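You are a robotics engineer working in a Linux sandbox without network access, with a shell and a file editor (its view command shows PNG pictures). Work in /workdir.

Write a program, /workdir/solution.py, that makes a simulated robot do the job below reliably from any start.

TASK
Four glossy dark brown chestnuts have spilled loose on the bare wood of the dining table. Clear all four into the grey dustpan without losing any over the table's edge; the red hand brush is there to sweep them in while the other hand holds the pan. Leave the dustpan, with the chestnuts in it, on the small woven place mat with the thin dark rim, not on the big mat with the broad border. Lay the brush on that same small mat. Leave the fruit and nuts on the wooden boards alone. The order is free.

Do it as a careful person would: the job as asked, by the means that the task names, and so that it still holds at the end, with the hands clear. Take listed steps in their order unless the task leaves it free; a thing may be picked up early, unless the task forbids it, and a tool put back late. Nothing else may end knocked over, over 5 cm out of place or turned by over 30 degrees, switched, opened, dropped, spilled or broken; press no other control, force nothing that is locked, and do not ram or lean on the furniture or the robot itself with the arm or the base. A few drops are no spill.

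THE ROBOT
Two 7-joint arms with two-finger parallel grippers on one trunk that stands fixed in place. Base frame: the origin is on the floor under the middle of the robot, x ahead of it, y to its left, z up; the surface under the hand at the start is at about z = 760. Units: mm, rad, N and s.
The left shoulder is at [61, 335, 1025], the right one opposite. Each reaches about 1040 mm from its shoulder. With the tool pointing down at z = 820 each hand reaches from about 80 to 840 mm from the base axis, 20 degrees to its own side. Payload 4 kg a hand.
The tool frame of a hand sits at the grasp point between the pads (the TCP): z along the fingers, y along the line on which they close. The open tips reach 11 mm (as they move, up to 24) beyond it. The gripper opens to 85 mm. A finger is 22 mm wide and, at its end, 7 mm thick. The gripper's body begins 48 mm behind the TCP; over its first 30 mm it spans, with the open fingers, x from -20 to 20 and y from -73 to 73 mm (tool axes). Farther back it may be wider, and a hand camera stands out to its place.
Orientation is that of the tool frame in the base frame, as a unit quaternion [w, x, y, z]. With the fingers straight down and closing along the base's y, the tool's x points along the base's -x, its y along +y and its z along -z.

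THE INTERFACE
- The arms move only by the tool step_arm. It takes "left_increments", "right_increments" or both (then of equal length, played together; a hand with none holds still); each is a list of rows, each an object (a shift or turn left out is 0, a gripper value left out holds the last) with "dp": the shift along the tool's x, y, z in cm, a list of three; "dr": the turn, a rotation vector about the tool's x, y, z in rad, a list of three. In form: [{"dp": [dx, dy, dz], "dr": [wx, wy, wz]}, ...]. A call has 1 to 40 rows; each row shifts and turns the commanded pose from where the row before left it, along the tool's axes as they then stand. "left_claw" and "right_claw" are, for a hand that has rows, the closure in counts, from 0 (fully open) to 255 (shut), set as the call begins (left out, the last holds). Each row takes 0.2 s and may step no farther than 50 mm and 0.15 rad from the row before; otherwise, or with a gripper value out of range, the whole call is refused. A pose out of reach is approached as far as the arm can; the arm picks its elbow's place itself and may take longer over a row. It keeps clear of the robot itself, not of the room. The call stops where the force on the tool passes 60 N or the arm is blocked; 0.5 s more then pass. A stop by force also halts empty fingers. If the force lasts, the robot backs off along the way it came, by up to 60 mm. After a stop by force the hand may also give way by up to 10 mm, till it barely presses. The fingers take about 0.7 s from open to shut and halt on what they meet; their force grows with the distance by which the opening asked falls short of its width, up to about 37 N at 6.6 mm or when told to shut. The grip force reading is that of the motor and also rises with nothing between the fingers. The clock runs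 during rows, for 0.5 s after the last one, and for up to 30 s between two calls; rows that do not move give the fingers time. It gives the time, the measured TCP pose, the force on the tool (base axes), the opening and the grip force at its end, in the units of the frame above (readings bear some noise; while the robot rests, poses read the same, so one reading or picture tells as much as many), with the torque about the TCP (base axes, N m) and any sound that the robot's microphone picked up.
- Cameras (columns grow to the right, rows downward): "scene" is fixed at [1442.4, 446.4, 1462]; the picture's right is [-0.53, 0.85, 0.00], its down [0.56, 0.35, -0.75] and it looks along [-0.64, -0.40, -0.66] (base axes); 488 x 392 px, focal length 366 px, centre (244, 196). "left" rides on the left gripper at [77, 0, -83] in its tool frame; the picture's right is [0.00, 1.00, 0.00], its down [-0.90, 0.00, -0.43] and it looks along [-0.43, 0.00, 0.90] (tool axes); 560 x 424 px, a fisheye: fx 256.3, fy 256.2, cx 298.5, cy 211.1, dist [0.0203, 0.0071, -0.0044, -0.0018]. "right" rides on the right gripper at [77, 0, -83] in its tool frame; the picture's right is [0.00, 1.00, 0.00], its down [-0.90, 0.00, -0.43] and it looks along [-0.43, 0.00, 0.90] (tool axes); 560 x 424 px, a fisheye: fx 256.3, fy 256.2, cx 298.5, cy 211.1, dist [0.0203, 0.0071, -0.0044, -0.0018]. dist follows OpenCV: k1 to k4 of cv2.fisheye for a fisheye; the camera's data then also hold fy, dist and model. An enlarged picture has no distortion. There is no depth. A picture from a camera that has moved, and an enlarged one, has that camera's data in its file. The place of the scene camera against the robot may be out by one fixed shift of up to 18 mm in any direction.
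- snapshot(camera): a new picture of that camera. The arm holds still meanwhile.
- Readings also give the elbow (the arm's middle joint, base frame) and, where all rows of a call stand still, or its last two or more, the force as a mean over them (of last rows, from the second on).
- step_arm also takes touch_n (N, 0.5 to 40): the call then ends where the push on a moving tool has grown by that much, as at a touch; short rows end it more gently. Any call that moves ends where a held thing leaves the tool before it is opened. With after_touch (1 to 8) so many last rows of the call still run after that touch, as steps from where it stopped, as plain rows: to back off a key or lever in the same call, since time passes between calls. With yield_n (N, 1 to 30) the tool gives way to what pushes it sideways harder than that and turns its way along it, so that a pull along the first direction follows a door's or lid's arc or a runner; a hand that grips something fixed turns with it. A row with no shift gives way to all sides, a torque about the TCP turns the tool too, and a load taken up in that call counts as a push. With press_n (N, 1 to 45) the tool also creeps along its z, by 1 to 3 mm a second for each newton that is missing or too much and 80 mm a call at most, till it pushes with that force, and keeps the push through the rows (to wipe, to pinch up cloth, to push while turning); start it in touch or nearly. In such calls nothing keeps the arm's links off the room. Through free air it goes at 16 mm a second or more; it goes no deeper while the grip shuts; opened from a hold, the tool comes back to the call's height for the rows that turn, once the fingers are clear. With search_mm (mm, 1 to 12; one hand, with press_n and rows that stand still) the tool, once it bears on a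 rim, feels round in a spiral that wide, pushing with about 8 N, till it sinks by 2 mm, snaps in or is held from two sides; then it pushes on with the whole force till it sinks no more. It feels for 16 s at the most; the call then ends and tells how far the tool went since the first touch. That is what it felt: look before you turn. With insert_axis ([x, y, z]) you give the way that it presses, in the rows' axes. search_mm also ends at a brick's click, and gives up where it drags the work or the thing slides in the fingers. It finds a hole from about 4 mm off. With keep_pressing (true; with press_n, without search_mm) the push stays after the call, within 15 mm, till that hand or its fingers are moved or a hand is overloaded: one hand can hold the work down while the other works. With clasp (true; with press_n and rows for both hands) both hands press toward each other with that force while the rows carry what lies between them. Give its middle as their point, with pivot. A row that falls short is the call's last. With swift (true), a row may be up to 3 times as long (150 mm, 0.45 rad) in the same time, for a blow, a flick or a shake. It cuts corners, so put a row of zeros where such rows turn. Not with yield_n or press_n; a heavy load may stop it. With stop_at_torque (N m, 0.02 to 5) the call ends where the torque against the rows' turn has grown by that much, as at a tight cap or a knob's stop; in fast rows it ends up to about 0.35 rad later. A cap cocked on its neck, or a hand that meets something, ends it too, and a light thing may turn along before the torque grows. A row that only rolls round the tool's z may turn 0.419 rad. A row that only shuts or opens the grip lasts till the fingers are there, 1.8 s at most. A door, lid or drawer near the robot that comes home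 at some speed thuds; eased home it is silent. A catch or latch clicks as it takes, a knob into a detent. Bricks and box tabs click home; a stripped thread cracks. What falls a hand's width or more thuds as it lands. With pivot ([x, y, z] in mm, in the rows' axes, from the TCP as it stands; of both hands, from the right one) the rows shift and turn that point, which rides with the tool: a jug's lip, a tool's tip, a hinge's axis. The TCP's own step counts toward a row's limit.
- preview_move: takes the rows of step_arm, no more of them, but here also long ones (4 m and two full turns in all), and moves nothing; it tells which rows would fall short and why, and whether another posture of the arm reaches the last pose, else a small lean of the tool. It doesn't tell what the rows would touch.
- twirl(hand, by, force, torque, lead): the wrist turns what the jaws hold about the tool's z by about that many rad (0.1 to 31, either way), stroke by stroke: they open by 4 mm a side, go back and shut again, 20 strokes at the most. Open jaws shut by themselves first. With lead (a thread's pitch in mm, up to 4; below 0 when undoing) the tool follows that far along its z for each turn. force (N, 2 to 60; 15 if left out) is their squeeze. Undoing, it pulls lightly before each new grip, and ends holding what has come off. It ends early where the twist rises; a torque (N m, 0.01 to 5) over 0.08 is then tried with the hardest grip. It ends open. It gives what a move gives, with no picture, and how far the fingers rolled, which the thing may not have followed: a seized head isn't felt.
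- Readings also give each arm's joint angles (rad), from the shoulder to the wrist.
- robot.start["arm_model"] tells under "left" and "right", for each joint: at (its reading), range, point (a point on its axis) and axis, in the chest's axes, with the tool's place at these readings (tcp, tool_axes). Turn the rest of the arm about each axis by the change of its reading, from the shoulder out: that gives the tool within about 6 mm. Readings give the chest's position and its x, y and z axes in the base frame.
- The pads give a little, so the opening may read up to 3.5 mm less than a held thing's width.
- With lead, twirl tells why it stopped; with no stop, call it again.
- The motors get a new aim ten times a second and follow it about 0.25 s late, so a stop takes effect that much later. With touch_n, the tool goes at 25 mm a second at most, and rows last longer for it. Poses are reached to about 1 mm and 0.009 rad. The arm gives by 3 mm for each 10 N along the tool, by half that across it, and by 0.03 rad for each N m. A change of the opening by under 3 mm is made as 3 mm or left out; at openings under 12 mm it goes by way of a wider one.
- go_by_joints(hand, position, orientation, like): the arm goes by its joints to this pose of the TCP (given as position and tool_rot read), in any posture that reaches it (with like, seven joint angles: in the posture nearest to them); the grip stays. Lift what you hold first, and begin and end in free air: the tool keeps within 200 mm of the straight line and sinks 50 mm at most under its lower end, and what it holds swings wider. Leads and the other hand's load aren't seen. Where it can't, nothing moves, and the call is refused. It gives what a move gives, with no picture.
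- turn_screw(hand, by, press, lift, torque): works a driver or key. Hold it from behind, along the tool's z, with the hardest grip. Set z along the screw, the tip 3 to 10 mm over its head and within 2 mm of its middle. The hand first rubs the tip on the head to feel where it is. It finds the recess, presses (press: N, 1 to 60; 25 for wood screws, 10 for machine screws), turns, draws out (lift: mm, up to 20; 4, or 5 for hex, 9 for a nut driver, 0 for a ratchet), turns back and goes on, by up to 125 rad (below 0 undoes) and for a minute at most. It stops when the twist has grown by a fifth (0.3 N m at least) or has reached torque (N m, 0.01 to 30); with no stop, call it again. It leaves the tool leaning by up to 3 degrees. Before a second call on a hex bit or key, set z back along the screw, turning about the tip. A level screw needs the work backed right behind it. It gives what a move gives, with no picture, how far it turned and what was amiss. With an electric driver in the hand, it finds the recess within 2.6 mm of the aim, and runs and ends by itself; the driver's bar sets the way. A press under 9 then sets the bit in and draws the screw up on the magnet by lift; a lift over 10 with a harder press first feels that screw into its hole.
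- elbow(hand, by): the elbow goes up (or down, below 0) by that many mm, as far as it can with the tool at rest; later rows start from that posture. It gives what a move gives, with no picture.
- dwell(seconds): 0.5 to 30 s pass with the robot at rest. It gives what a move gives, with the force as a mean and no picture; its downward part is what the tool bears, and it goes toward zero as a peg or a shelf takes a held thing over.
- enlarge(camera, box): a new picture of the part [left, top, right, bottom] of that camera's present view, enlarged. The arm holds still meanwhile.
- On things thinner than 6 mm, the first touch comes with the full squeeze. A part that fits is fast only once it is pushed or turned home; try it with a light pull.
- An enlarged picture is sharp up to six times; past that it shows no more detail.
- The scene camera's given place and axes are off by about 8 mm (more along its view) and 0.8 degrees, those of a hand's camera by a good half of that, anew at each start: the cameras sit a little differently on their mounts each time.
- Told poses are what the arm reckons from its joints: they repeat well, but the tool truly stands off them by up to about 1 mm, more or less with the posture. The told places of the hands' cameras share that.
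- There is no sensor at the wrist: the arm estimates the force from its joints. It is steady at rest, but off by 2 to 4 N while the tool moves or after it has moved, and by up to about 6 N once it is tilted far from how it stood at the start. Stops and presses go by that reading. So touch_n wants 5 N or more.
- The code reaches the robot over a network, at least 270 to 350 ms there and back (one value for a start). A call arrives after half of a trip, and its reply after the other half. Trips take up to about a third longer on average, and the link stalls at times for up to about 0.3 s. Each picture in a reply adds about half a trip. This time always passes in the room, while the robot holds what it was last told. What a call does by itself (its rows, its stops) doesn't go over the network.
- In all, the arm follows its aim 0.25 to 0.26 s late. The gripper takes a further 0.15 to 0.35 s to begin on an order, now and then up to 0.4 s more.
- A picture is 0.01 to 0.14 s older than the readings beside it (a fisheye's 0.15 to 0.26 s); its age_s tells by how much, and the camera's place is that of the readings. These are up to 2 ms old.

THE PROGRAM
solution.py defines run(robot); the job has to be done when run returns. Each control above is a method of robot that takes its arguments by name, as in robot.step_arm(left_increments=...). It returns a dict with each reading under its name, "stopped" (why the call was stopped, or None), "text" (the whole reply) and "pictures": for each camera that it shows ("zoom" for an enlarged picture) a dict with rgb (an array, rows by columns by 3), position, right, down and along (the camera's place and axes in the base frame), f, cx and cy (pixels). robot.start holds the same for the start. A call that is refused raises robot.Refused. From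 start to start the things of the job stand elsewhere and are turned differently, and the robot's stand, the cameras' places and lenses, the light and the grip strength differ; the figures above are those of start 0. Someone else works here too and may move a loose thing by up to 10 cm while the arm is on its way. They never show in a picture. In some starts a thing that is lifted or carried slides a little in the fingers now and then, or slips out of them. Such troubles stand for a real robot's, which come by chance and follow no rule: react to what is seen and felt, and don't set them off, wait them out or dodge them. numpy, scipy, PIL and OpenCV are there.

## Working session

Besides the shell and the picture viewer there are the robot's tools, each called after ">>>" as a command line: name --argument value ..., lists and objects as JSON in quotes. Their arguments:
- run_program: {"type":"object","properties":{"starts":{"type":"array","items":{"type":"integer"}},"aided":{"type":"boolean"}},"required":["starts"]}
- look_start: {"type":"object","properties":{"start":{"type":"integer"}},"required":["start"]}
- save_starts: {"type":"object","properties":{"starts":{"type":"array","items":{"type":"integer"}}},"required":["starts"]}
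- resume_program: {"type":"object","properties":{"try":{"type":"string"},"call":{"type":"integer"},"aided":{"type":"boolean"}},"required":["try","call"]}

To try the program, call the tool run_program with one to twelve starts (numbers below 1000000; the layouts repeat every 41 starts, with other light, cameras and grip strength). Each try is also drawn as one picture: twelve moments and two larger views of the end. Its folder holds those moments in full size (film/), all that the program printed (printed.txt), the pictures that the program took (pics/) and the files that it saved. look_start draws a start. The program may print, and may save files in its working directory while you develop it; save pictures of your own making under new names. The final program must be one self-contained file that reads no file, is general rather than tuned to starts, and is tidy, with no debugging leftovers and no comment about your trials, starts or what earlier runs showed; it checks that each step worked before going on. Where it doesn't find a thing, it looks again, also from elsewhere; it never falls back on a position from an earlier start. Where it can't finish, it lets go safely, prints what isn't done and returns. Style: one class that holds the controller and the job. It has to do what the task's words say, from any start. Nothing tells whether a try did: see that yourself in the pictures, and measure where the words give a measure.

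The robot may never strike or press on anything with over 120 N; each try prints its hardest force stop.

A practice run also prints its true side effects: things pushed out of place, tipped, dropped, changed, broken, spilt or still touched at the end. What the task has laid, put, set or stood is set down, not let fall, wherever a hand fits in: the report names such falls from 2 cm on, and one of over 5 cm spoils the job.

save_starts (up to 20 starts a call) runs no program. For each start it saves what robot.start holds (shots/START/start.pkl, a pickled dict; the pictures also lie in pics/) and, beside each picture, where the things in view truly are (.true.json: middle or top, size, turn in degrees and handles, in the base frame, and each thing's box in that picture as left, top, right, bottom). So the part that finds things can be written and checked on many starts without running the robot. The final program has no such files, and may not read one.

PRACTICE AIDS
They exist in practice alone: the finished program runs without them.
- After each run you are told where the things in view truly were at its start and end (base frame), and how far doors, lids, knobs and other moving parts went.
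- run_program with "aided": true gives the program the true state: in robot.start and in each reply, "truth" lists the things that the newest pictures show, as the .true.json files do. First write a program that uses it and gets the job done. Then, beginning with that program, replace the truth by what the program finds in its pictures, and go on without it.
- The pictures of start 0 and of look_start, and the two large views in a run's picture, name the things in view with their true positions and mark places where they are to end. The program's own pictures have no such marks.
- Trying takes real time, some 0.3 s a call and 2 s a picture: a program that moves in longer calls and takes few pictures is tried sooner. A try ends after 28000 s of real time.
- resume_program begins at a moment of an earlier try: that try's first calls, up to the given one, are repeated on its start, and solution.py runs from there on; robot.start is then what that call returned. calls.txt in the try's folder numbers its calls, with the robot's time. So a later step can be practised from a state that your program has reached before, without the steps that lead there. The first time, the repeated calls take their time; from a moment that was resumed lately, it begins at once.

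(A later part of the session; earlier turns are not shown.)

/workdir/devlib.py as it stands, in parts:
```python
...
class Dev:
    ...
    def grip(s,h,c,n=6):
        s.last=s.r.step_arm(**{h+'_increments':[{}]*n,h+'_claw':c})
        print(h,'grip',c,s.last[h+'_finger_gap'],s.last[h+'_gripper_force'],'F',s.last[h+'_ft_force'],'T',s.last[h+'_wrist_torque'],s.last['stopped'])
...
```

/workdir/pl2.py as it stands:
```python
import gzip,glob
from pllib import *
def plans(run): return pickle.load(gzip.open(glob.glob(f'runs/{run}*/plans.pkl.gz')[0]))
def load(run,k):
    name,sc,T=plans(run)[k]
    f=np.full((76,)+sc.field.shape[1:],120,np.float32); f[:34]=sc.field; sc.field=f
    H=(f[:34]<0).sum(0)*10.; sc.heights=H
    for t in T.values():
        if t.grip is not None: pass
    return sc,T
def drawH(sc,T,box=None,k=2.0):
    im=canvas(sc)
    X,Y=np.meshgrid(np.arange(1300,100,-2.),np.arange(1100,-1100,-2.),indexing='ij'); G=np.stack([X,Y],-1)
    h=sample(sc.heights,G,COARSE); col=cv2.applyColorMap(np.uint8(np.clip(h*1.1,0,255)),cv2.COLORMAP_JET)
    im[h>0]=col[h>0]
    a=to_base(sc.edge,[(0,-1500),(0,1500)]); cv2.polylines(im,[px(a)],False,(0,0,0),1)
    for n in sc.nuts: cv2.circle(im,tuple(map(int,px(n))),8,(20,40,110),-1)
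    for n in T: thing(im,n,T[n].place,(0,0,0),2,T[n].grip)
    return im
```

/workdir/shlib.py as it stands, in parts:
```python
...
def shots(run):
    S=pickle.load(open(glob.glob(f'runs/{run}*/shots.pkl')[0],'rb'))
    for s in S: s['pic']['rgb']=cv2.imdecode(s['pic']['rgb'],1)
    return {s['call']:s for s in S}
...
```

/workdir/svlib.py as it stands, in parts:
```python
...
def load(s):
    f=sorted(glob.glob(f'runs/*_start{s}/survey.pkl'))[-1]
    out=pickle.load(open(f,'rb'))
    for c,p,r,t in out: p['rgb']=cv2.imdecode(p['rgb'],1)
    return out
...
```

```bash
cd /workdir && sed -n 380,730p src/c_plan.py
```

```text
def plan_bring(scene, things, name, goals):
    """Legs that bring a thing to its goal, the other one making way or freeing its hand."""
    thing, other, goal = things[name], things[OTHER[name]], goals[name]

    def arrived(grip, _, is_end):
        fits = goal.grip is None or same_grip(grip, goal.grip)
        return np.where(is_end & fits, 0, np.inf)

    def plan(beside, hands_beside):
        space = make_space(scene, balls_of(beside) if beside else ())
        return plan_legs(space, thing, free_grips(thing, hands_beside), goal.place, arrived)

    legs = plan(other, other)
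    if legs and len(legs) <= 3:
        return legs
    wished = plan(None, other) or (other.grip and plan(None, None))
    if not wished or (legs and len(legs) <= len(wished) + 1):
        return legs
    swept = make_space(scene, np.concatenate([
        balls_of(changed(thing, place=place, grip=leg.grip))
        for leg in wished for place in trace(leg.path, 60.0)]))
    needed = {leg.grip.hand for leg in wished}
    later = make_space(scene, balls_of(changed(thing, place=goal.place, grip=goal.grip)))
    next_grips = [grip for grip in free_grips(other, goal) if grip.work]

    def aside(grip, places, is_end):
        stays = rest_room(swept, other.look, places)
        if grip.hand not in needed:
            stays = np.minimum(stays, arm_room(swept, grip, places))
        handy = np.max([arm_room(later, own, places) for own in next_grips], 0) > 10
        return (60 * (toll(thing_room(swept, other.look, places)[0] - 15, 30) + toll(stays, 20))
                + np.where(is_end, 0, 300) + REGRIP * (not grip.work and grip.hand not in needed)
                + 3 * REGRIP * ~handy)

    first = plan_legs(make_space(scene, balls_of(thing)), other, free_grips(other, thing),
                      goals[OTHER[name]].place, aside)
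    if not first:
        return legs
    first[-1].leave = first[-1].grip.hand in needed
    other = after(things, first)[OTHER[name]]
    second = plan(other, other)
    return first + second if second else legs


def plan_rest(scene, things, name):
    """The leg that takes a held thing to where it can be left; none if it can be left as it is.

    A brush that has drooped may fall over, so it gets room on both sides if there is any.
    """
    thing = things[name]
    space = make_space(scene, balls_of(things[OTHER[name]]))
    for spare in (50, 0) if thing.look == "brush" and thing.sag > DROOP else (0,):
        def room(places):
            spots = np.array([in_frame(places, 0, y, 0) for y in (-spare, 0, spare)])
            return np.minimum(rest_room(space, thing.look, spots),
                              thing_room(space, thing.look, spots)[0]).min(0)

        legs = [] if room(thing.place) > 0 else plan_legs(
            space, thing, [], thing.place, lambda _grip, spots, _is_end: 60 * toll(room(spots), 20))
        if legs is not None:
            return legs
    return None


def plan_draw_out(scene, things):
    """The leg that takes the brush out of the pan by its mouth; none if it isn't in there."""
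    pan, brush = things["pan"], things["brush"]
    x, y = to_local(pan.place, to_base(brush.place, BODIES[brush.look].balls[:, :2])).T
    inside = (x > PAN_BACK) & (x < PAN_LIP + 15) & (np.abs(y) < PAN_SIDE)
    head = BODIES[brush.look].balls[:, 0] >= 0
    if not (inside & head).any():
        return []
    out = (PAN_LIP + 55 - x[head].min()) * np.append(heading(pan.place[2]), 0)
    path, space = np.array([brush.place, brush.place + out]), make_space(scene, balls_of(pan))
    grip = brush.grip or max(free_grips(brush, pan), key=lambda grip: min(
        arm_room(space, grip, line(*path)).min(), 20) - 0.02 * grip.cost)
    return [SimpleNamespace(grip=grip, path=path, leave=False)]


def same_grip(a, b):
    if a is None or b is None:
        return a is b
    return all(np.array_equal(value, vars(b)[key]) for key, value in vars(a).items())


def plan_in_turn(scene, things, goals, first):
    """Legs that bring one thing to its goal, then the other, and so on till both are there."""
    def there(thing, goal):
        return way_between(thing.place, goal.place) < 1 and same_grip(thing.grip, goal.grip)

    legs = []
    for name in (first, OTHER[first]) * 2:
        if not there(after(things, legs)[name], goals[name]):
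            more = plan_bring(scene, after(things, legs), name, goals)
            if not more:
                return None
            more[-1].leave = goals[name].grip is None
            legs += more
    return legs if all(there(t, goals[name]) for name, t in after(things, legs).items()) else None


def effort(legs):
    return sum(150 + REGRIP * leg.leave + way_between(leg.path[1:], leg.path[:-1]).sum()
               for leg in legs)


def plan_goals(scene, things, goals):
    """Legs that bring pan and brush to their goals; a goal without a grip is to be left there."""
    plans = [plan_in_turn(scene, things, goals, "pan")]
    if plans[0] is None or len(plans[0]) > 2:
        plans.append(plan_in_turn(scene, things, goals, "brush"))
    return min((legs for legs in plans if legs is not None), key=effort, default=None)


def in_frame(frames, x, y, yaw):
    """Places given in the frames of other places; all broadcast."""
    frames = np.asarray(frames, float)
    c, s = np.cos(frames[..., 2]), np.sin(frames[..., 2])
    return np.stack(np.broadcast_arrays(frames[..., 0] + c * x - s * y,
                                        frames[..., 1] + s * x + c * y, frames[..., 2] + yaw), -1)


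def work_grips(space, thing, places):
    """For each row of places, the cheapest working grip that holds the thing at all of them."""
    grips = [grip for grip in BODIES[thing.look].grips
             if grip.work and (grip.hand == space.brush_hand) == (grip.name == "brush")]
    costs = np.array([
        60 * toll(arm_room(space, grip, places).min(-1), 25)
        + (0 if same_grip(grip, thing.grip) else grip.cost + REGRIP * bool(thing.grip))
        for grip in grips])
    return costs.min(0), np.array(grips, object)[costs.argmin(0)]


def rate_strokes(space, brush, frames, first, last, across, side):
    """Strokes along the -x of frames: the brush's face from first to last, its middle at across.

    Gives each one's places, cost and grip, and which chestnuts it takes along. A brush that
    lies on its side goes bristles first wherever it can.
    """
    along = first[:, None] + (last - first)[:, None] * np.linspace(0, 1, 7)
    places = in_frame(frames[:, None], along + BODIES[brush.look].face,
                      (across - side * HEAD)[:, None], side[:, None] * np.pi / 2)
    room, nut_room, inland = thing_room(space, brush.look, places)
    cost, grips = work_grips(space, brush, places)
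    cost += 60 * (toll(room.min(1), 30) + toll(nut_room[:, 0] - 7, 8)) + 0.5 * (first - last)
    cost += 200 * ramp(inland, 40, -20).mean(1) + 2000 * (side == -BODIES[brush.look].side)

    x, y = np.moveaxis(to_local(frames[:, None], space.nuts), -1, 0)
    off = np.abs(y - across[:, None])
    met = (x < first[:, None] + 15) & (x > last[:, None] - 25) & (off < 100)
    taken = met & (off < 57)
    start = on_table(space, space.nuts)
    ends = in_frame(frames[:, None], last[:, None] - NUT_RADIUS, y, 0)
    inward = -np.cos(frames[:, 2:] - space.edge[2])
    danger = (80 * toll(on_table(space, ends) - np.minimum(start, 70), 40)
              + 60 * toll(sample(space.flats[0], ends, COARSE) - 10, 70)
              + 900 * ramp(start, 70, 30) * ramp(inward, 0.5, 0) + 200 * ramp(off, 35, 57))
    cost += np.where(met, danger + ~taken * (300 + 900 * ramp(start, 90, 40)), 0).sum(1)
    return places, cost, grips, taken


def rate_pans(space, pan, places):
    """The cost and the grip of holding the pan at places, ready for chestnuts."""
    room, nut_room, _ = thing_room(space, "pan", places)
    cost, grips = work_grips(space, pan, places[:, None])
    way = way_between(places, pan.place)
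    cost += np.where(way < 1, 0, 300 + 0.5 * way + 60 * (toll(room, 30) + toll(nut_room - 8, 15)))
    lip = to_base(places, [(PAN_LIP, -70), (PAN_LIP, 70)])
    front = to_base(places, [(x, y) for x in (PAN_LIP, 120, 70) for y in (-PAN_SIDE, 0, PAN_SIDE)])
    cost += 60 * toll(on_table(space, lip).min(-1), 40)
    cost += 250 * ((on_mat(space, front).max(-1) > -5) & (on_mat(space, lip).min(-1) < 5))
    return cost, grips


def rate_sweeps(space, things, pans, x, y):
    """Sweeps into the pan at these places, of a chestnut at x and y in its frame."""
    cost, pan_grips = rate_pans(space, things["pan"], pans)
    fit = np.repeat(np.flatnonzero(np.isfinite(cost) & (np.abs(y) < 56) & (x > DEEP)), 2)
    pans, cost, pan_grips, x, y = (value[fit] for value in (pans, cost, pan_grips, x, y))
    strokes, extra, grips, taken = rate_strokes(
        space, things["brush"], pans, np.maximum(x + BEHIND, PAN_LIP + 35), np.full(len(x), DEEP),
        np.clip(y - np.clip(y, -30, 30), -14, 14), np.resize([1, -1], len(x)))
    cost += extra + 2 * np.abs(y)
    return [SimpleNamespace(cost=cost[k] - 300 * max(taken[k].sum() - 1, 0), inside=True,
                            pan=pans[k], pan_grip=pan_grips[k], stroke=strokes[k], grip=grips[k],
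                            taken=taken[k], direction=-heading(pans[k, 2]))
            for k in np.flatnonzero(np.isfinite(cost))]


def direct_sweeps(space, things):
    nuts = space.nuts
    index, yaw, gap, offset = (axis.ravel() for axis in np.meshgrid(
        np.arange(len(nuts)), np.arange(24) * np.pi / 12, [55, 100, 160, 240], [-30, 0, 30]))
    pans = in_frame(np.column_stack([nuts[index], yaw]), -PAN_LIP - gap, offset, 0)
    pans = np.concatenate([[things["pan"].place] * len(nuts), pans])
    return rate_sweeps(space, things, pans,
                       *to_local(pans, nuts[np.append(np.arange(len(nuts)), index)]).T)


def gathering_sweeps(space, things):
    """Strokes that only bring a chestnut in front of the pan, or nearer to there."""
    pans = np.concatenate([[things["pan"].place], lattice(space, 50.0)])
    mouth = PAN_LIP + 110
    ready = rate_sweeps(space, things, pans, np.full(len(pans), mouth), np.zeros(len(pans)))
    if not ready:
        return []
    mouths = to_base([way.pan for way in ready], [(mouth, 0)])[:, 0]
    index, yaw, far, across, side = (axis.ravel() for axis in np.meshgrid(
        np.arange(len(space.nuts)), np.arange(24) * np.pi / 12, [60.0, 110, 170, 240, 320],
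        [-55.0, -30, 0, 30, 55], [1, -1]))
    frames = np.column_stack([space.nuts[index], yaw])
    strokes, cost, grips, taken = rate_strokes(
        space, things["brush"], frames, np.full(len(far), BEHIND), NUT_RADIUS - far, across, side)
    ways = []
    for k in np.flatnonzero(np.isfinite(cost)):
        left = length(mouths - in_frame(frames[k], -far[k], 0, 0)[:2])
        rest = np.array([way.cost for way in ready]) + 5 * np.maximum(left - 25, 0)
        rest[left > length(mouths - frames[k, :2]) - 40] = np.inf
        for best in np.argsort(rest)[:2]:
            ways.append(changed(ready[best], cost=250 + cost[k] + rest[best], stroke=strokes[k],
                                grip=grips[k], taken=taken[k], inside=False,
                                direction=-heading(yaw[k])))
    return [way for way in ways if np.isfinite(way.cost)]


def keeps_apart(things, way):
    """Whether the brush and its arm stay clear of the pan and its arm all through a stroke."""
    still = balls_of(changed(things["pan"], place=way.pan, grip=way.pan_grip))
    moving = balls_of(changed(things["brush"], place=way.stroke, grip=way.grip))
    apart = length(moving[..., None, :3] - still[:, :3]) - moving[..., None, 3] - still[:, 3]
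    brush, pan = (len(BODIES[things[name].look].balls) for name in ("brush", "pan"))
    ahead = to_base(way.stroke[-1], [(10, 0), (HEAD, 0), (110, 0)]) + 40 * way.direction
    pushed = (nearest(still[:pan], ahead) - still[:pan, 3]).min()
    return apart[:, brush:, pan:].min() > 30 and (way.inside or min(apart.min(), pushed - 15) > 15)


def plan_sweep(scene, things):
    """The next stroke, and the legs that make pan and brush ready for it; None if there is none."""
    spaces = [changed(make_space(scene), brush_hand=hand) for hand in HANDS]
    ways = []
    for sweeps in (direct_sweeps, gathering_sweeps):
        if all(way.cost > 600 or not keeps_apart(things, way) for way in ways):
            ways += [way for space in spaces for way in sweeps(space, things)]
    tried = []
    for way in sorted(ways, key=lambda way: way.cost):
        if any(way_between(way.pan, old.pan) + way_between(way.stroke[0], old.stroke[0]) < 120
               for old in tried) or not keeps_apart(things, way):
            continue
        legs = plan_goals(scene, things, {
            "pan": SimpleNamespace(place=way.pan, grip=way.pan_grip),
            "brush": SimpleNamespace(place=way.stroke[0], grip=way.grip)})
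        if legs is not None:
            return way, legs
        tried.append(way)
        if len(tried) == 8:
            break
    return None


def mat_places(space, thing):
    """Places for a thing that lie wholly on the mat, the cheapest first, and their costs."""
    local = all_places(np.arange(-260, 261, 10.0), np.arange(-170, 171, 10.0))
    places = np.concatenate([[thing.place], in_frame(space.mat, *local.T)])
    margin = mat_margin(space, thing.look, places)
    places, margin = places[margin > 8], margin[margin > 8]
    way = way_between(places, thing.place)
    holds = [60 * toll(arm_room(space, grip, places), 25) + grip.cost * (grip is not thing.grip)
             + (0 if grip is thing.grip else 2 * REGRIP if thing.grip else 0)
             for grip in free_grips(thing, None) + ([thing.grip] if thing.grip else [])]
    cost = np.where((way < 1) & (thing.grip is None), -2000,
                    np.min(holds, 0) + 0.5 * way + 150 * toll(margin - 8, 30))
    order = np.argsort(cost)[:np.isfinite(cost).sum()]
    return places[order], cost[order]


def mat_margin(space, look, places):
    return on_mat(space, to_base(places, np.concatenate([p for _, p in LOOKS[look]]))).min(-1)


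def plan_tidy(scene, things):
    """Legs that leave pan and brush on the mat, side by side; None if there are none."""
    space = make_space(scene)
    (pans, pan_cost), (brushes, brush_cost) = (mat_places(space, things[name]) for name in OTHER)
    pans, pan_cost = (value[::len(pans) // 500 + 1] for value in (pans, pan_cost))
    brushes, brush_cost = (value[:6000][::min(len(brushes), 6000) // 1500 + 1]
                           for value in (brushes, brush_cost))
    points = to_base(brushes, BODIES[things["brush"].look].balls)
    cost = np.empty((len(pans), len(brushes)))
    for row, pan in enumerate(pans):
        local = to_local(pan, points)
        apart = np.min([length(np.maximum(np.abs(local - middle) - half, 0)) for middle, half in
                        (((64, 0), (108, PAN_SIDE)), ((-107, 0), (65, 11)))], 0) - points[..., 3]
        cost[row] = pan_cost[row] + brush_cost + 100 * toll(apart.min(-1) - 20, 40)
    for _ in range(8):
        if not np.isfinite(cost).any():
            break
        row, column = np.unravel_index(cost.argmin(), cost.shape)
        legs = plan_goals(scene, things, {
            "pan": SimpleNamespace(place=pans[row], grip=None),
            "brush": SimpleNamespace(place=brushes[column], grip=None)})
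        if legs is not None:
            return legs
        unlike = way_between(pans, pans[row])[:, None] + way_between(brushes, brushes[column])
        cost[unlike < 120] = np.inf
    return None


def plan_drag(scene, things, home):
    """How to press on a free spot of the mat, and the path that drags the mat home by it."""
    shift, spin = home[:2] - scene.mat[:2], wrap(2 * (home[2] - scene.mat[2])) / 2
    starts = in_frame(scene.mat, *all_places(np.arange(-250, 251, 20), np.arange(-160, 161, 20)).T)
    x, y = (starts[:, :2] - scene.mat[:2]).T
    turns = (x * shift[1] - y * shift[0]) / (MAT_SIZE @ MAT_SIZE / 12)
    ends = starts + np.column_stack([shift[0] - turns * y, shift[1] + turns * x, turns])
    beside = make_space(scene, np.concatenate([balls_of(thing) for thing in things.values()]))
    grips, space = make_grips("mat", [((0, 0, 30), 0, (0, 0.3), 0, 0, False)]), make_space(scene)
    rooms = [np.minimum(arm_room(beside, grip, starts), arm_room(space, grip, ends))
             for grip in grips]
    costs = toll(np.array(rooms), 25) + 10 * np.abs(turns - spin)
    number, best = np.unravel_index(costs.argmin(), costs.shape)
    return (grips[number], line(starts[best], ends[best])) if np.isfinite(costs.min()) else None


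def plan_topple(scene, things):
    """The hand and the poses that roll the upturned brush by its bristles onto a free side."""
    place, space = things["brush"].place, make_space(scene, balls_of(things["pan"]))
    rolls = np.linspace(0, 1.05, 15)
    c, s = np.cos(rolls), np.sin(rolls)
    ways = []
    for side, look in ((1, "brush, bristles left"), (-1, "brush, bristles right")):
        room, nuts, inland = thing_room(space, look, in_frame(place, 0, 45 * side, 0))
        cost = 9 * ramp(min(room, nuts), 30, -30) + toll(inland - 10, 60)
        positions = to_base(place, np.column_stack(
            [np.full(15, 35), side * (14 - 14 * c + 54 * s), TABLE + 54 * c + 22 * s]))
        turns = turn(np.outer(-side * rolls, [*heading(place[2]), 0]))
        for hand, yaw, tilt in itertools.product(HANDS, (0, np.pi), (0, 0.35, 0.7)):
            rotations = turns @ upright(place[2] + yaw, tilt)
            slack = pose_room(space, hand, positions, rotations, 55).min()
            ways.append((cost + toll(slack, 40) + tilt, hand, list(zip(positions, rotations))))
    cost, hand, poses = min(ways, key=lambda way: way[0])
    return (hand, poses) if np.isfinite(cost) else None
```

```bash
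cd /workdir && cat src/b_vision.py
```

```text
# ---------------------------------------------------------------- vision

def lens_curve(picture, angle):
    k, square = picture["dist"], angle * angle
    return angle * (1 + square * (k[0] + square * (k[1] + square * (k[2] + square * k[3]))))


def project(picture, points):
    offset = (points - picture["position"]).astype(np.float32)
    x, y, z = (offset @ np.float32(picture[axis]) for axis in ("right", "down", "along"))
    if "dist" in picture:
        radius = np.hypot(x, y) + 1e-6
        scale = lens_curve(picture, np.minimum(np.arctan2(radius, z), 1.5)) / radius
    else:
        scale = 1 / np.maximum(z, 1e-3)
    return (np.float32(picture["cx"] + picture["f"] * scale * x),
            np.float32(picture["cy"] + picture.get("fy", picture["f"]) * scale * y))


def pixel_rays(picture, step):
    """Unit rays through every step-th pixel, and their angles off the camera's axis."""
    rows, columns = picture["rgb"].shape[:2]
    v, u = np.mgrid[0:rows:step, 0:columns:step] + (step - 1) / 2
    x, y = (u - picture["cx"]) / picture["f"], (v - picture["cy"]) / picture["f"]
    radius = np.hypot(x, y) + 1e-9
    if "dist" in picture:
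        angles = np.linspace(0, 1.5, 150)
        angle = np.interp(radius, lens_curve(picture, angles), angles)
    else:
        angle = np.arctan(radius)
    side = np.sin(angle) / radius
    axes = np.array([picture[axis] for axis in ("right", "down", "along")])
    return np.stack([x * side, y * side, np.cos(angle)], -1) @ axes, angle


def behind_fingers(rays, eye, gap):
    """Which rays of a hand camera, all in the tool's frame, meet its own gripper."""
    half, tip = gap / 2, 24 - 13 * (gap / 85) ** 2
    hidden = np.zeros(rays.shape[:2], bool)
    for x in (17, 0, -14):
        reach = (x - eye[0]) / np.minimum(rays[..., 0], -1e-3)
        y, back = np.abs(eye[1] + reach * rays[..., 1]), tip - eye[2] - reach * rays[..., 2]
        window = (y < half - 10 - 0.55 * np.maximum(back - 32, 0)) & (back < tip + 40)
        hidden |= (back > -5) & (y < half + 18 + 0.75 * back) & ~window
    return hidden


def behind_balls(rays, eye, balls):
    hidden = np.zeros(rays.shape[:2], bool)
    for *centre, radius in balls:
        offset = np.array(centre) - eye
        hidden |= rays @ offset > np.sqrt(max(offset @ offset - radius ** 2, 0))
    return hidden


def tint(rgb):
    """Hue (0 yellow, 1 red; a sheen leaves it as it is) and depth of a warm colour."""
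    red, green, blue = np.moveaxis(rgb, -1, 0)
    return (red - green) / np.maximum(red - blue, 4), (red - blue) / red


def make_view(picture, arm_balls, tool=None):
    """A picture laid onto the table's plane, as maps of how well each colour fits.

    Its weight is 0 where the robot or the picture's border hides the table.
    """
    eye = np.asarray(picture["position"], float)
    rgb = cv2.GaussianBlur(np.float32(picture["rgb"]), (0, 0), 0.7) + 5
    rays, angle = pixel_rays(picture, 2)
    hidden = behind_balls(rays, eye, arm_balls) | (angle > 1.02) | (rays[..., 2] > -0.3)
    if tool is not None:
        position, rotation, gap = tool
        hidden |= behind_fingers(rays @ rotation, (eye - position) @ rotation, gap)
    clear = cv2.resize(np.float32(~hidden), rgb.shape[1::-1])

    hue, depth = tint(rgb)
    wood = rgb[(clear > 0.99) & (depth > 0.55) & (hue > 0.28) & (hue < 0.54)]
    red, green, blue = np.median(wood, 0) if len(wood) > 3000 else (137, 100, 47)
    rgb[..., 0] *= np.clip((green - WOOD_HUE * blue) / (1 - WOOD_HUE) / red, 0.87, 1.13)

    u, v = project(picture, np.dstack([GRID, np.full(SHAPE, TABLE, np.float32)]))
    seen = cv2.remap(clear, u, v, cv2.INTER_LINEAR) > 0.99
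    top = cv2.remap(rgb, u, v, cv2.INTER_LINEAR, borderMode=cv2.BORDER_REPLICATE)
    hue, depth = tint(top)
    light = np.log(top[..., 1] / np.float32(green))
    glare = ramp(top[..., 1], 150, 200) * ramp(depth, 0.45, 0.3)
    steep = (eye[2] - TABLE) / np.hypot(length(GRID - np.float32(eye[:2])), eye[2] - TABLE)
    maps = dict(
        weight=seen * steep ** 2 * (1 - 0.9 * glare), hue=hue, depth=depth, light=light,
        red=ramp(hue, 0.74, 0.84) * ramp(depth, 0.3, 0.5),
        straw=ramp(hue, 0.3, 0.2) * ramp(depth, 0.17, 0.24),
        grey=ramp(depth, 0.22, 0.1) * ramp(light, -1.35, -1.05),
        brown=(ramp(hue, 0.5, 0.58) * ramp(hue, 0.85, 0.77) * ramp(depth, 0.15, 0.3)
               * ramp(light, 0.1, -0.3)))
    return SimpleNamespace(eye=eye, **{name: np.float16(layer) for name, layer in maps.items()})


def widened(view):
    """A view with its maps, which are kept at half precision, fit for filtering."""
    return SimpleNamespace(**{name: np.float32(layer) for name, layer in vars(view).items()})


def cast(view, points):
    """Where points (x, y, height above the table) appear on the table's plane."""
    height = view.eye[2] - TABLE
    scale = height / np.maximum(height - points[..., 2:3], 15)
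    return view.eye[:2] + (points[..., :2] - view.eye[:2]) * scale


def raised(view, layer, height, cell=CELL):
    """One of a view's maps as it falls on the plane that far above the table."""
    scale = (view.eye[2] - TABLE) / (view.eye[2] - TABLE - height)
    row, column = cell_of(view.eye) * (1 - scale)
    step = scale * cell / CELL
    size = (int(SHAPE[1] * CELL / cell), int(SHAPE[0] * CELL / cell))
    return cv2.warpAffine(layer, np.array([[step, 0, column], [0, step, row]]), size,
                          flags=cv2.INTER_LINEAR | cv2.WARP_INVERSE_MAP)


def agreement(views, parts, place):
    """How well the views show a thing's parts at a place, and the most that they could."""
    total = most = 0.0
    placed = [to_base(place, points) for _, points in parts]
    for view in views:
        outlines = [cast(view, points) for points in placed]
        cells = cell_of(np.concatenate(outlines))
        low = np.clip(np.floor(cells.min(0)).astype(int), 0, SHAPE)
        high = np.clip(np.ceil(cells.max(0)).astype(int) + 1, 0, SHAPE)
        window = np.s_[low[0]:high[0], low[1]:high[1]]
        if not view.weight[window].any():
            continue
        labels = np.zeros(high - low, np.uint8)
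        for number, outline in enumerate(outlines, 1):
            fill(labels, outline, number, corner=low)
        for number, (colour, _) in enumerate(parts, 1):
            inside = labels == number
            weight = np.float32(view.weight[window][inside])
            if colour == "shaded":
                total += weight @ view.grey[window][inside]
            elif colour == "straw":
                total += 0.3 * weight @ view.straw[window][inside]
            else:
                total += weight @ (2 * getattr(view, colour)[window][inside] - 1)
                most += weight.sum()
    return total, most


def climb(value, start, steps, last):
    """Pattern search for the highest value, down to that share of the first steps."""
    best, top = np.array(start, float), value(start)
    moves = np.concatenate([steps, -np.asarray(steps)])
    share = 1.0
    while share >= last:
        improved = False
        for move in moves:
            trial = best + move * share
            result = value(trial)
            if result > top:
                best, top, improved = trial, result, True
        share *= 1.0 if improved else 0.5
    return best, top


def refine(views, look, place, step=12.0):
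    """Fit a thing's outline to the views, beginning at a place.

    The cameras sit a little off their marks, so each view may then shift it slightly.
    """
    parts = LOOKS[look]
    views = sorted(views, key=lambda view: -agreement([view], parts, place)[1])[:5]
    along, across = heading(place[2]), heading(place[2] + np.pi / 2)
    steps = np.array([(*along, 0), (*across, 0), (0, 0, 1 / 130),
                      (*across * 0.6, 1 / 130), (*across * -0.6, 1 / 130)])
    joint, _ = climb(lambda p: agreement(views, parts, p)[0], place, step * steps, 0.7 / step)
    fits = []
    for view in views:
        stiffness = agreement([view], parts, joint)[1] / 30 ** 2
        own, _ = climb(lambda p: agreement([view], parts, p)[0]
                       - stiffness * length(p[:2] - joint[:2]) ** 2, joint, 4 * steps[:2], 0.25)
        fits.append((*own, *agreement([view], parts, own)))
    fits = np.array(fits)
    total, most = fits[:, 3:].sum(0)
    return SimpleNamespace(look=look, place=np.average(fits[:, :3], 0, fits[:, 4] + 1e-6),
                           total=total, seen=most * CELL ** 2, quality=total / max(most, 1e-6))


def best_matches(layer, cell, stencil, yaws, count):
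    """The places where a stencil (a function of local x and y) fits a map best."""
    half = int(360 / cell)
    offsets = cell * (np.moveaxis(np.indices((2 * half + 1,) * 2), 0, -1) - half)
    found = []
    for yaw in yaws:
        kernel = np.float32(stencil(*np.moveaxis(to_local((0, 0, yaw), offsets), -1, 0)))
        response = cv2.filter2D(layer, -1, kernel, borderType=cv2.BORDER_CONSTANT)
        index = np.unravel_index(response.argmax(), response.shape)
        found.append((response[index], np.array([*(ORIGIN + cell * np.array(index)), yaw])))
    chosen = []
    for _, place in sorted(found, key=lambda item: -item[0]):
        if all(length(place[:2] - other[:2]) > 100 or abs(wrap(place[2] - other[2])) > 0.7
               for other in chosen):
            chosen.append(place)
    return chosen[:count]


def find_thing(views, name):
    """Search the whole table for the pan or the brush; None if it doesn't show."""
    def pan(x, y):
        body = (np.abs(x - 64) < 107) & (np.abs(y) < 122)
        near = (np.abs(x - 64) < 150) & (np.abs(y) < 165)
        return np.where(body | ((np.abs(x + 105) < 65) & (np.abs(y) < 12)), 1.0, -0.7 * near)

    def brush(x, y):
        return np.where((np.abs(x) < 142) & (np.abs(y) < 16), 1.0,
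                        -0.5 * ((np.abs(x) < 170) & (np.abs(y) < 45)))

    fits = []
    for look in (look for look in LOOKS if look.startswith(name)):
        colour, height, stencil = (("grey", 20, pan) if name == "pan" else
                                   ("red", 62 if look == "brush" else 25, brush))
        layer = sum(raised(view, cv2.blur(getattr(view, colour) * view.weight, (3, 3)), height, 7.5)
                    for view in map(widened, views))
        for place in best_matches(layer, 7.5, stencil, np.arange(36) * np.pi / 18, 4):
            fits.append(refine(views, look, place, 24.0))
    best = max(fits, key=lambda fit: fit.total)
    return best if best.quality > 0.4 and best.seen > 1500 else None


def find_mat(views):
    """The place of the small mat, by its size and its thin dark rim; None if it doesn't show."""
    weight, woven, rim = 0.05, 0, 0
    for view in map(widened, views):
        weight += view.weight
        hue, depth = cv2.blur(view.hue, (5, 5)), cv2.blur(view.depth, (5, 5))
        streaks = cv2.blur(np.abs(view.light - cv2.blur(view.light, (5, 5))), (9, 9))
        woven += view.weight * (ramp(depth, 0.58, 0.48) * ramp(depth, 0.15, 0.25)
                                * ramp(hue, 0.6, 0.52) * ramp(streaks, 0.01, 0.03))
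        smooth = cv2.GaussianBlur(view.light, (0, 0), 1.0)
        groove = cv2.morphologyEx(smooth, cv2.MORPH_BLACKHAT, disc(4))
        rim += view.weight * ramp(groove, 0.1, 0.5) * ramp(view.depth, 0.5, 0.3)
    woven, rim = np.float32(woven / weight), np.float32(rim / weight)

    def stencil(x, y):
        beyond = np.maximum(np.abs(x) - MAT_SIZE[0] / 2, np.abs(y) - MAT_SIZE[1] / 2)
        return np.where(beyond < 0, 1.0, -1.5 * (beyond < 35))

    half = MAT_SIZE / 2 - 4
    run = np.linspace(-1, 1, 60)
    sides = np.array([half * p for s in (-1, 1) for p in
                      (np.stack([run, run * 0 + s], -1), np.stack([run * 0 + s, run], -1))])

    def on_rim(layer, place):
        cells = cell_of(to_base(place, sides.reshape(-1, 2))).T
        return ndimage.map_coordinates(layer, cells, order=1).reshape(4, -1).mean(1)

    fits = []
    blurs = [cv2.GaussianBlur(rim, (0, 0), sigma) for sigma in (6, 2.5, 1)]
    coarse = raised(views[0], cv2.blur(woven, (4, 4)), 0, 10.0)
    for place in best_matches(coarse, 10.0, stencil, np.arange(36) * np.pi / 36, 4):
        for layer in blurs:
            place, _ = climb(lambda p: on_rim(layer, p).sum(), place, np.diag([8, 8, 0.03]), 0.05)
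        inside = sample(woven, to_base(place, sides.reshape(-1, 2) * 0.7)).mean()
        fits.append((np.sort(on_rim(blurs[-1], place))[1:].mean() * min(inside, 0.5), place))
    value, place = max(fits, key=lambda fit: fit[0])
    return place if value > 0.06 else None


def find_edge(views):
    """The table's near edge, as a place on it whose x points onto the table.

    The floor shows beyond it, in places; on its other side there is none.
    """
    floor = wood = 0
    for view in views:
        brush = cv2.dilate(np.uint8(view.red > 0.5), disc(2)) > 0
        weight = np.float32(view.weight) * (view.weight > 0.25) * (view.depth > 0.3) * ~brush
        floor += weight * (view.hue > 0.56)
        wood += weight * (view.hue > 0.3) * (view.hue < 0.5)
    seen = (floor > 0) & (length(GRID) < 1100)
    points, votes = GRID[seen], (floor / (floor + wood + 0.05))[seen]
    step = np.repeat([-4, 0, 1], [24, 1, 24])

    def best_line(yaw):
        bands = np.clip(np.rint(points @ heading(yaw) / CELL), 0, 500).astype(int)
        response = np.convolve(np.bincount(bands, votes, 501), step, "same")[80:400]
        return response.max(), (80 + response.argmax()) * CELL

    yaw = max(np.arange(-1.4, 1.41, 0.03), key=lambda a: best_line(a)[0])
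    yaw = max(yaw + np.arange(-0.04, 0.041, 0.004), key=lambda a: best_line(a)[0])
    return np.array([*(best_line(yaw)[1] * heading(yaw)), yaw])


def outline_of(view, things, margin):
    """Where things, given as (look, place), hide the table in a view."""
    mask = np.zeros(SHAPE, np.uint8)
    for look, place in things:
        for _, points in LOOKS[look]:
            fill(mask, cast(view, to_base(place, points)), 1)
    return cv2.dilate(mask, disc(round(margin / CELL))) > 0


def nut_maps(views, hiders):
    """How much each cell looks like a chestnut's middle, and how well it is seen."""
    radius = CELL * length(np.moveaxis(np.indices((29, 29)), 0, -1) - 14)
    core, ring = (np.float32(m / m.sum()) for m in (radius < 13, (radius > 22) & (radius < 33)))
    total, support = np.zeros(SHAPE, np.float32), np.zeros(SHAPE, np.float32)
    for view in map(widened, views):
        shown = ~outline_of(view, hiders, 3)
        weight = cv2.erode(raised(view, view.weight * shown, 11), disc(4))
        odd = np.maximum(ramp(view.hue, 0.48, 0.56) * ramp(view.depth, 0.15, 0.3),
                         ramp(view.light, -0.7, -1.1)) * shown * (view.weight > 0)
        score = (cv2.filter2D(raised(view, view.brown, 11), -1, core)
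                 - cv2.filter2D(raised(view, odd, 11), -1, ring))
        total += weight * (cv2.dilate(score, disc(2)) * 0.8 + score * 0.2)
        support += weight
    return total / (support + 0.1), support


def peaks(layer, least, count):
    """The highest peaks of a map as rows of x, y and height, a chestnut's width apart."""
    layer, found = layer.copy(), []
    while len(found) < count and layer.max() > least:
        row, column = np.unravel_index(layer.argmax(), SHAPE)
        found.append((*GRID[row, column], layer[row, column]))
        cv2.circle(layer, (int(column), int(row)), round(26 / CELL), 0, -1)
    return np.reshape(found, (-1, 3))


def find_chestnuts(views, pan, brush):
    """The maps of loose chestnuts, and those in the pan in its frame (None if it doesn't show)."""
    score, support = nut_maps(views, [("walls", pan), (brush.look, brush.place)])
    local = np.float32(to_local(pan, GRID))
    x, y = np.moveaxis(local, -1, 0)
    inside = (x > PAN_BACK) & (x < PAN_LIP) & (np.abs(y) < PAN_SIDE)
    load = to_local(pan, peaks(score * inside, 0.25, CHESTNUTS))
    load = load[load[:, 0] < PAN_SAFE]
    inside[inside] = (x[inside] < PAN_SAFE) | (nearest(local[inside], load) < 26)
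    shown = (support[(np.abs(x - 65) < 45) & (np.abs(y) < 85)] > 0.12).mean() > 0.9
    return score * ~inside, support, load if shown else None


def find_heights(views, edge, things):
    """How high other things stand around the table, on the coarse grid.

    Space is free where a view looks through it onto bare wood, the floor or one of the things.
    """
    levels = np.arange(0, 201, 20)
    free = np.zeros((len(levels),) + COARSE_GRID.shape[:2], bool)
    inside = to_local(edge, GRID)[..., 0]
    for view in map(widened, views):
        wood = ((view.hue > 0.32) & (view.hue < 0.56) & (view.depth > 0.3) & (view.depth < 0.8)
                & (view.light > -0.9))
        floor = (view.hue > 0.52) & (view.depth > 0.2)
        bare = (wood & (inside > -15)) | (floor & (inside < 15)) | outline_of(view, things, 15)
        bare = cv2.morphologyEx(np.uint8(bare), cv2.MORPH_CLOSE, disc(2)) * (view.weight > 0.12)
        bare = np.float32(cv2.erode(bare, disc(2)))
        free |= np.array([raised(view, bare, level, COARSE) > 0.5 for level in levels])
    standing = np.logical_and.accumulate(~free).sum(0) * 20.0
    beside = np.where(free[:6].all(0), 0.0, 110.0)
    heights = np.float32(np.where(inside[::4, ::4] > 0, standing, beside))
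    return ndimage.grey_opening(heights, 2)
```

```bash
cd /workdir && cat cross.py crossrep.py; cat ed.py; ls runs | tail -20; grep -h "gripper_force" -m1 runs/042*/calls.txt | head -3
```

```text
# usage: cross.py TAG PART [runs]  -> crossing statistics of plans from recorded states
from pl2 import *
import sys
tag,part=sys.argv[1],int(sys.argv[2])
if os.path.exists(f'tmp/var_{tag}.py'): exec(open(f'tmp/var_{tag}.py').read())
def pushed(sc,look,path):
    nuts=sc.nuts.copy(); low=on_table(sc,nuts); B=BODIES[look].balls
    if look=='brush': B=B[B[:,0]>=0]
    else: B=B[B[:,0]>-45]
    for p in trace(path,4.):
        b=to_base(p,B)
        for _ in range(2):
            d=nuts[:,None]-b[None,:,:2]; gap=length(d)-b[:,3]-14; k=gap.argmin(1)
            for i in np.flatnonzero(gap.min(1)<0): nuts[i]-=d[i,k[i]]/length(d[i,k[i]])*gap[i,k[i]]
        low=np.minimum(low,on_table(sc,nuts))
    mv=length(nuts-sc.nuts)>8
    return mv.sum(), low[mv].min(initial=999)
out=[]
runs=sorted(d[5:] for p in ('027','029','040') for d in glob.glob(f'runs/{p}_*') if os.path.exists(d+'/plans.pkl.gz'))
for run in runs[part::2]:
    P=plans(run); n=0
    for k,(name,sc,T) in enumerate(P):
        if name!='plan_sweep' or n>=6: continue
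        n+=1
        sc,T=load(run,k); t0=time.time()
        r=plan_sweep(sc,T)
        if r is None: out.append((run,k,None)); continue
        way,legs=r; rec=[]
        for l in legs:
            look=T[l.grip.name].look; tp=trace(l.path,8.)
            inl=on_table(sc,to_base(tp,BODIES[look].middle))[:,0]
            rec.append((l.grip.name,*pushed(sc,look,l.path),8*len(tp),8*(inl<20).sum(),l.leave))
        out.append((run,k,rec,way.cost,time.time()-t0))
pickle.dump(out,open(f'tmp/cross_{tag}_{part}.pkl','wb'))
import pickle,sys,numpy as np
for tag in sys.argv[1:]:
    O=sum((pickle.load(open(f'tmp/cross_{tag}_{p}.pkl','rb')) for p in (0,1)),[])
    ok=[o for o in O if o[2] is not None]; L=[l for o in ok for l in o[2]]
    print(tag,'states',len(O),'none',len(O)-len(ok),'legs',len(L),'regrips',sum(l[5] for l in L),'way',sum(l[3] for l in L),'over edge',sum(l[4] for l in L),'time',round(sum(o[4] for o in ok)))
    for n in ('pan','brush'):
        M=[l for l in L if l[0]==n]; print('  ',n,'crossing',sum(l[1]>0 for l in M),'to<10',sum(l[2]<10 for l in M),'to<35',sum(l[2]<35 for l in M))
    print('   ',[(o[0][:3]+':'+o[0][9:],o[1],l[0][0],int(l[2])) for o in ok for l in o[2] if l[2]<35])
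J='src/d_job.py'; P='src/c_plan.py'; V='src/b_vision.py'; H='src/a_head.py'; Z='src/z_debug.py'
def sub(f,a,b,n=1):
    s=open(f).read(); assert s.count(a)>=1,(f,a); assert n==0 or s.count(a)==n,(f,a,s.count(a)); open(f,'w').write(s.replace(a,b))
def between(f,a,b,new):
    s=open(f).read(); i=s.index(a); j=s.index(b,i); open(f,'w').write(s[:i]+new+s[j:])
040_start12324
041_start16420
041_start16427
041_start16428
041_start16430
041_start16431
041_start16435
041_start16436
041_start16437
042_start16402
042_start16405
042_start16418
042_start16419
042_start16422
042_start16429
042_start16437
042_start16438
043_start16419
044_start16437
045_start16437
```

```bash
cd /workdir && cat shlib.py; python3 - <<'E'
import glob,pickle,numpy as np,sys
sys.path.insert(0,'.')
for d in sorted(glob.glob('runs/042*')):
    S=pickle.load(open(d+'/shots.pkl','rb'))
    o=[]
    for s in S:
        for n,t in s['things'].items():
            if t.grip: o.append((n[0],round(s['reading'][t.grip.hand+'_finger_gap']),round(s['reading'][t.grip.hand+'_gripper_force'])))
    from collections import Counter
    print(d,sorted(Counter(o).items()))
E
```

```text
import sys,time,pickle,glob,os,gzip
from svlib import crop,draw,tr,montage,show,q2m
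exec(''.join(open(f'src/{n}.py').read() for n in ('a_head','b_vision','c_plan','d_job')))
np.set_printoptions(precision=1,suppress=True,linewidth=200)
def shots(run):
    S=pickle.load(open(glob.glob(f'runs/{run}*/shots.pkl')[0],'rb'))
    for s in S: s['pic']['rgb']=cv2.imdecode(s['pic']['rgb'],1)
    return {s['call']:s for s in S}
def view_of(s):
    class R:
        start=s['reading']
        def snapshot(self,camera): return {'pictures':{camera:s['pic']}}
    return Sweeper(R()).view(s['hand'])
def true(s,n): return [np.array([*t['centre'][:2],np.radians(t['yaw'])]) for t in s['truth'] if t['name']=={'pan':'dustpan','brush':'hand brush'}.get(n,n) and 'centre' in t]
def pics(S,calls,sc=0.8,cols=3):
    montage([S[c]['pic']['rgb'][...,::-1] for c in calls],cols,'tmp/m1.png',scale=sc,labels=[f"{c} {S[c]['hand']}" for c in calls])
def ps(p): return f"({p[0]:.0f},{p[1]:.0f},{np.degrees(wrap(p[2])):.0f})"
runs/042_start16402 [(('b', 22, 36), 2), (('b', 22, 37), 16), (('p', 22, 36), 1), (('p', 22, 37), 19)]
runs/042_start16405 [(('b', 22, 20), 4), (('b', 22, 21), 11), (('b', 36, 21), 1), (('p', 3, 16), 1), (('p', 22, 20), 4), (('p', 22, 21), 13)]
runs/042_start16418 [(('b', 22, 38), 22), (('p', 3, 33), 1), (('p', 22, 37), 6), (('p', 22, 38), 14)]
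runs/042_start16419 [(('b', 22, 26), 6), (('b', 22, 27), 35), (('p', 3, 23), 1), (('p', 22, 26), 10), (('p', 22, 27), 27), (('p', 22, 28), 2), (('p', 28, 24), 1)]
runs/042_start16422 [(('b', 22, 21), 2), (('b', 22, 22), 27), (('p', 3, 18), 1), (('p', 22, 21), 2), (('p', 22, 22), 30)]
runs/042_start16429 [(('b', 22, 20), 13), (('p', 3, 16), 1), (('p', 22, 20), 9)]
runs/042_start16437 [(('b', 22, 32), 4), (('b', 22, 33), 28), (('b', 36, 33), 1), (('p', 3, 29), 1), (('p', 22, 32), 10), (('p', 22, 33), 31)]
runs/042_start16438 [(('b', 22, 33), 2), (('b', 22, 34), 23), (('b', 22, 35), 2), (('b', 36, 33), 1), (('p', 3, 30), 2), (('p', 22, 33), 5), (('p', 22, 34), 16)]
```

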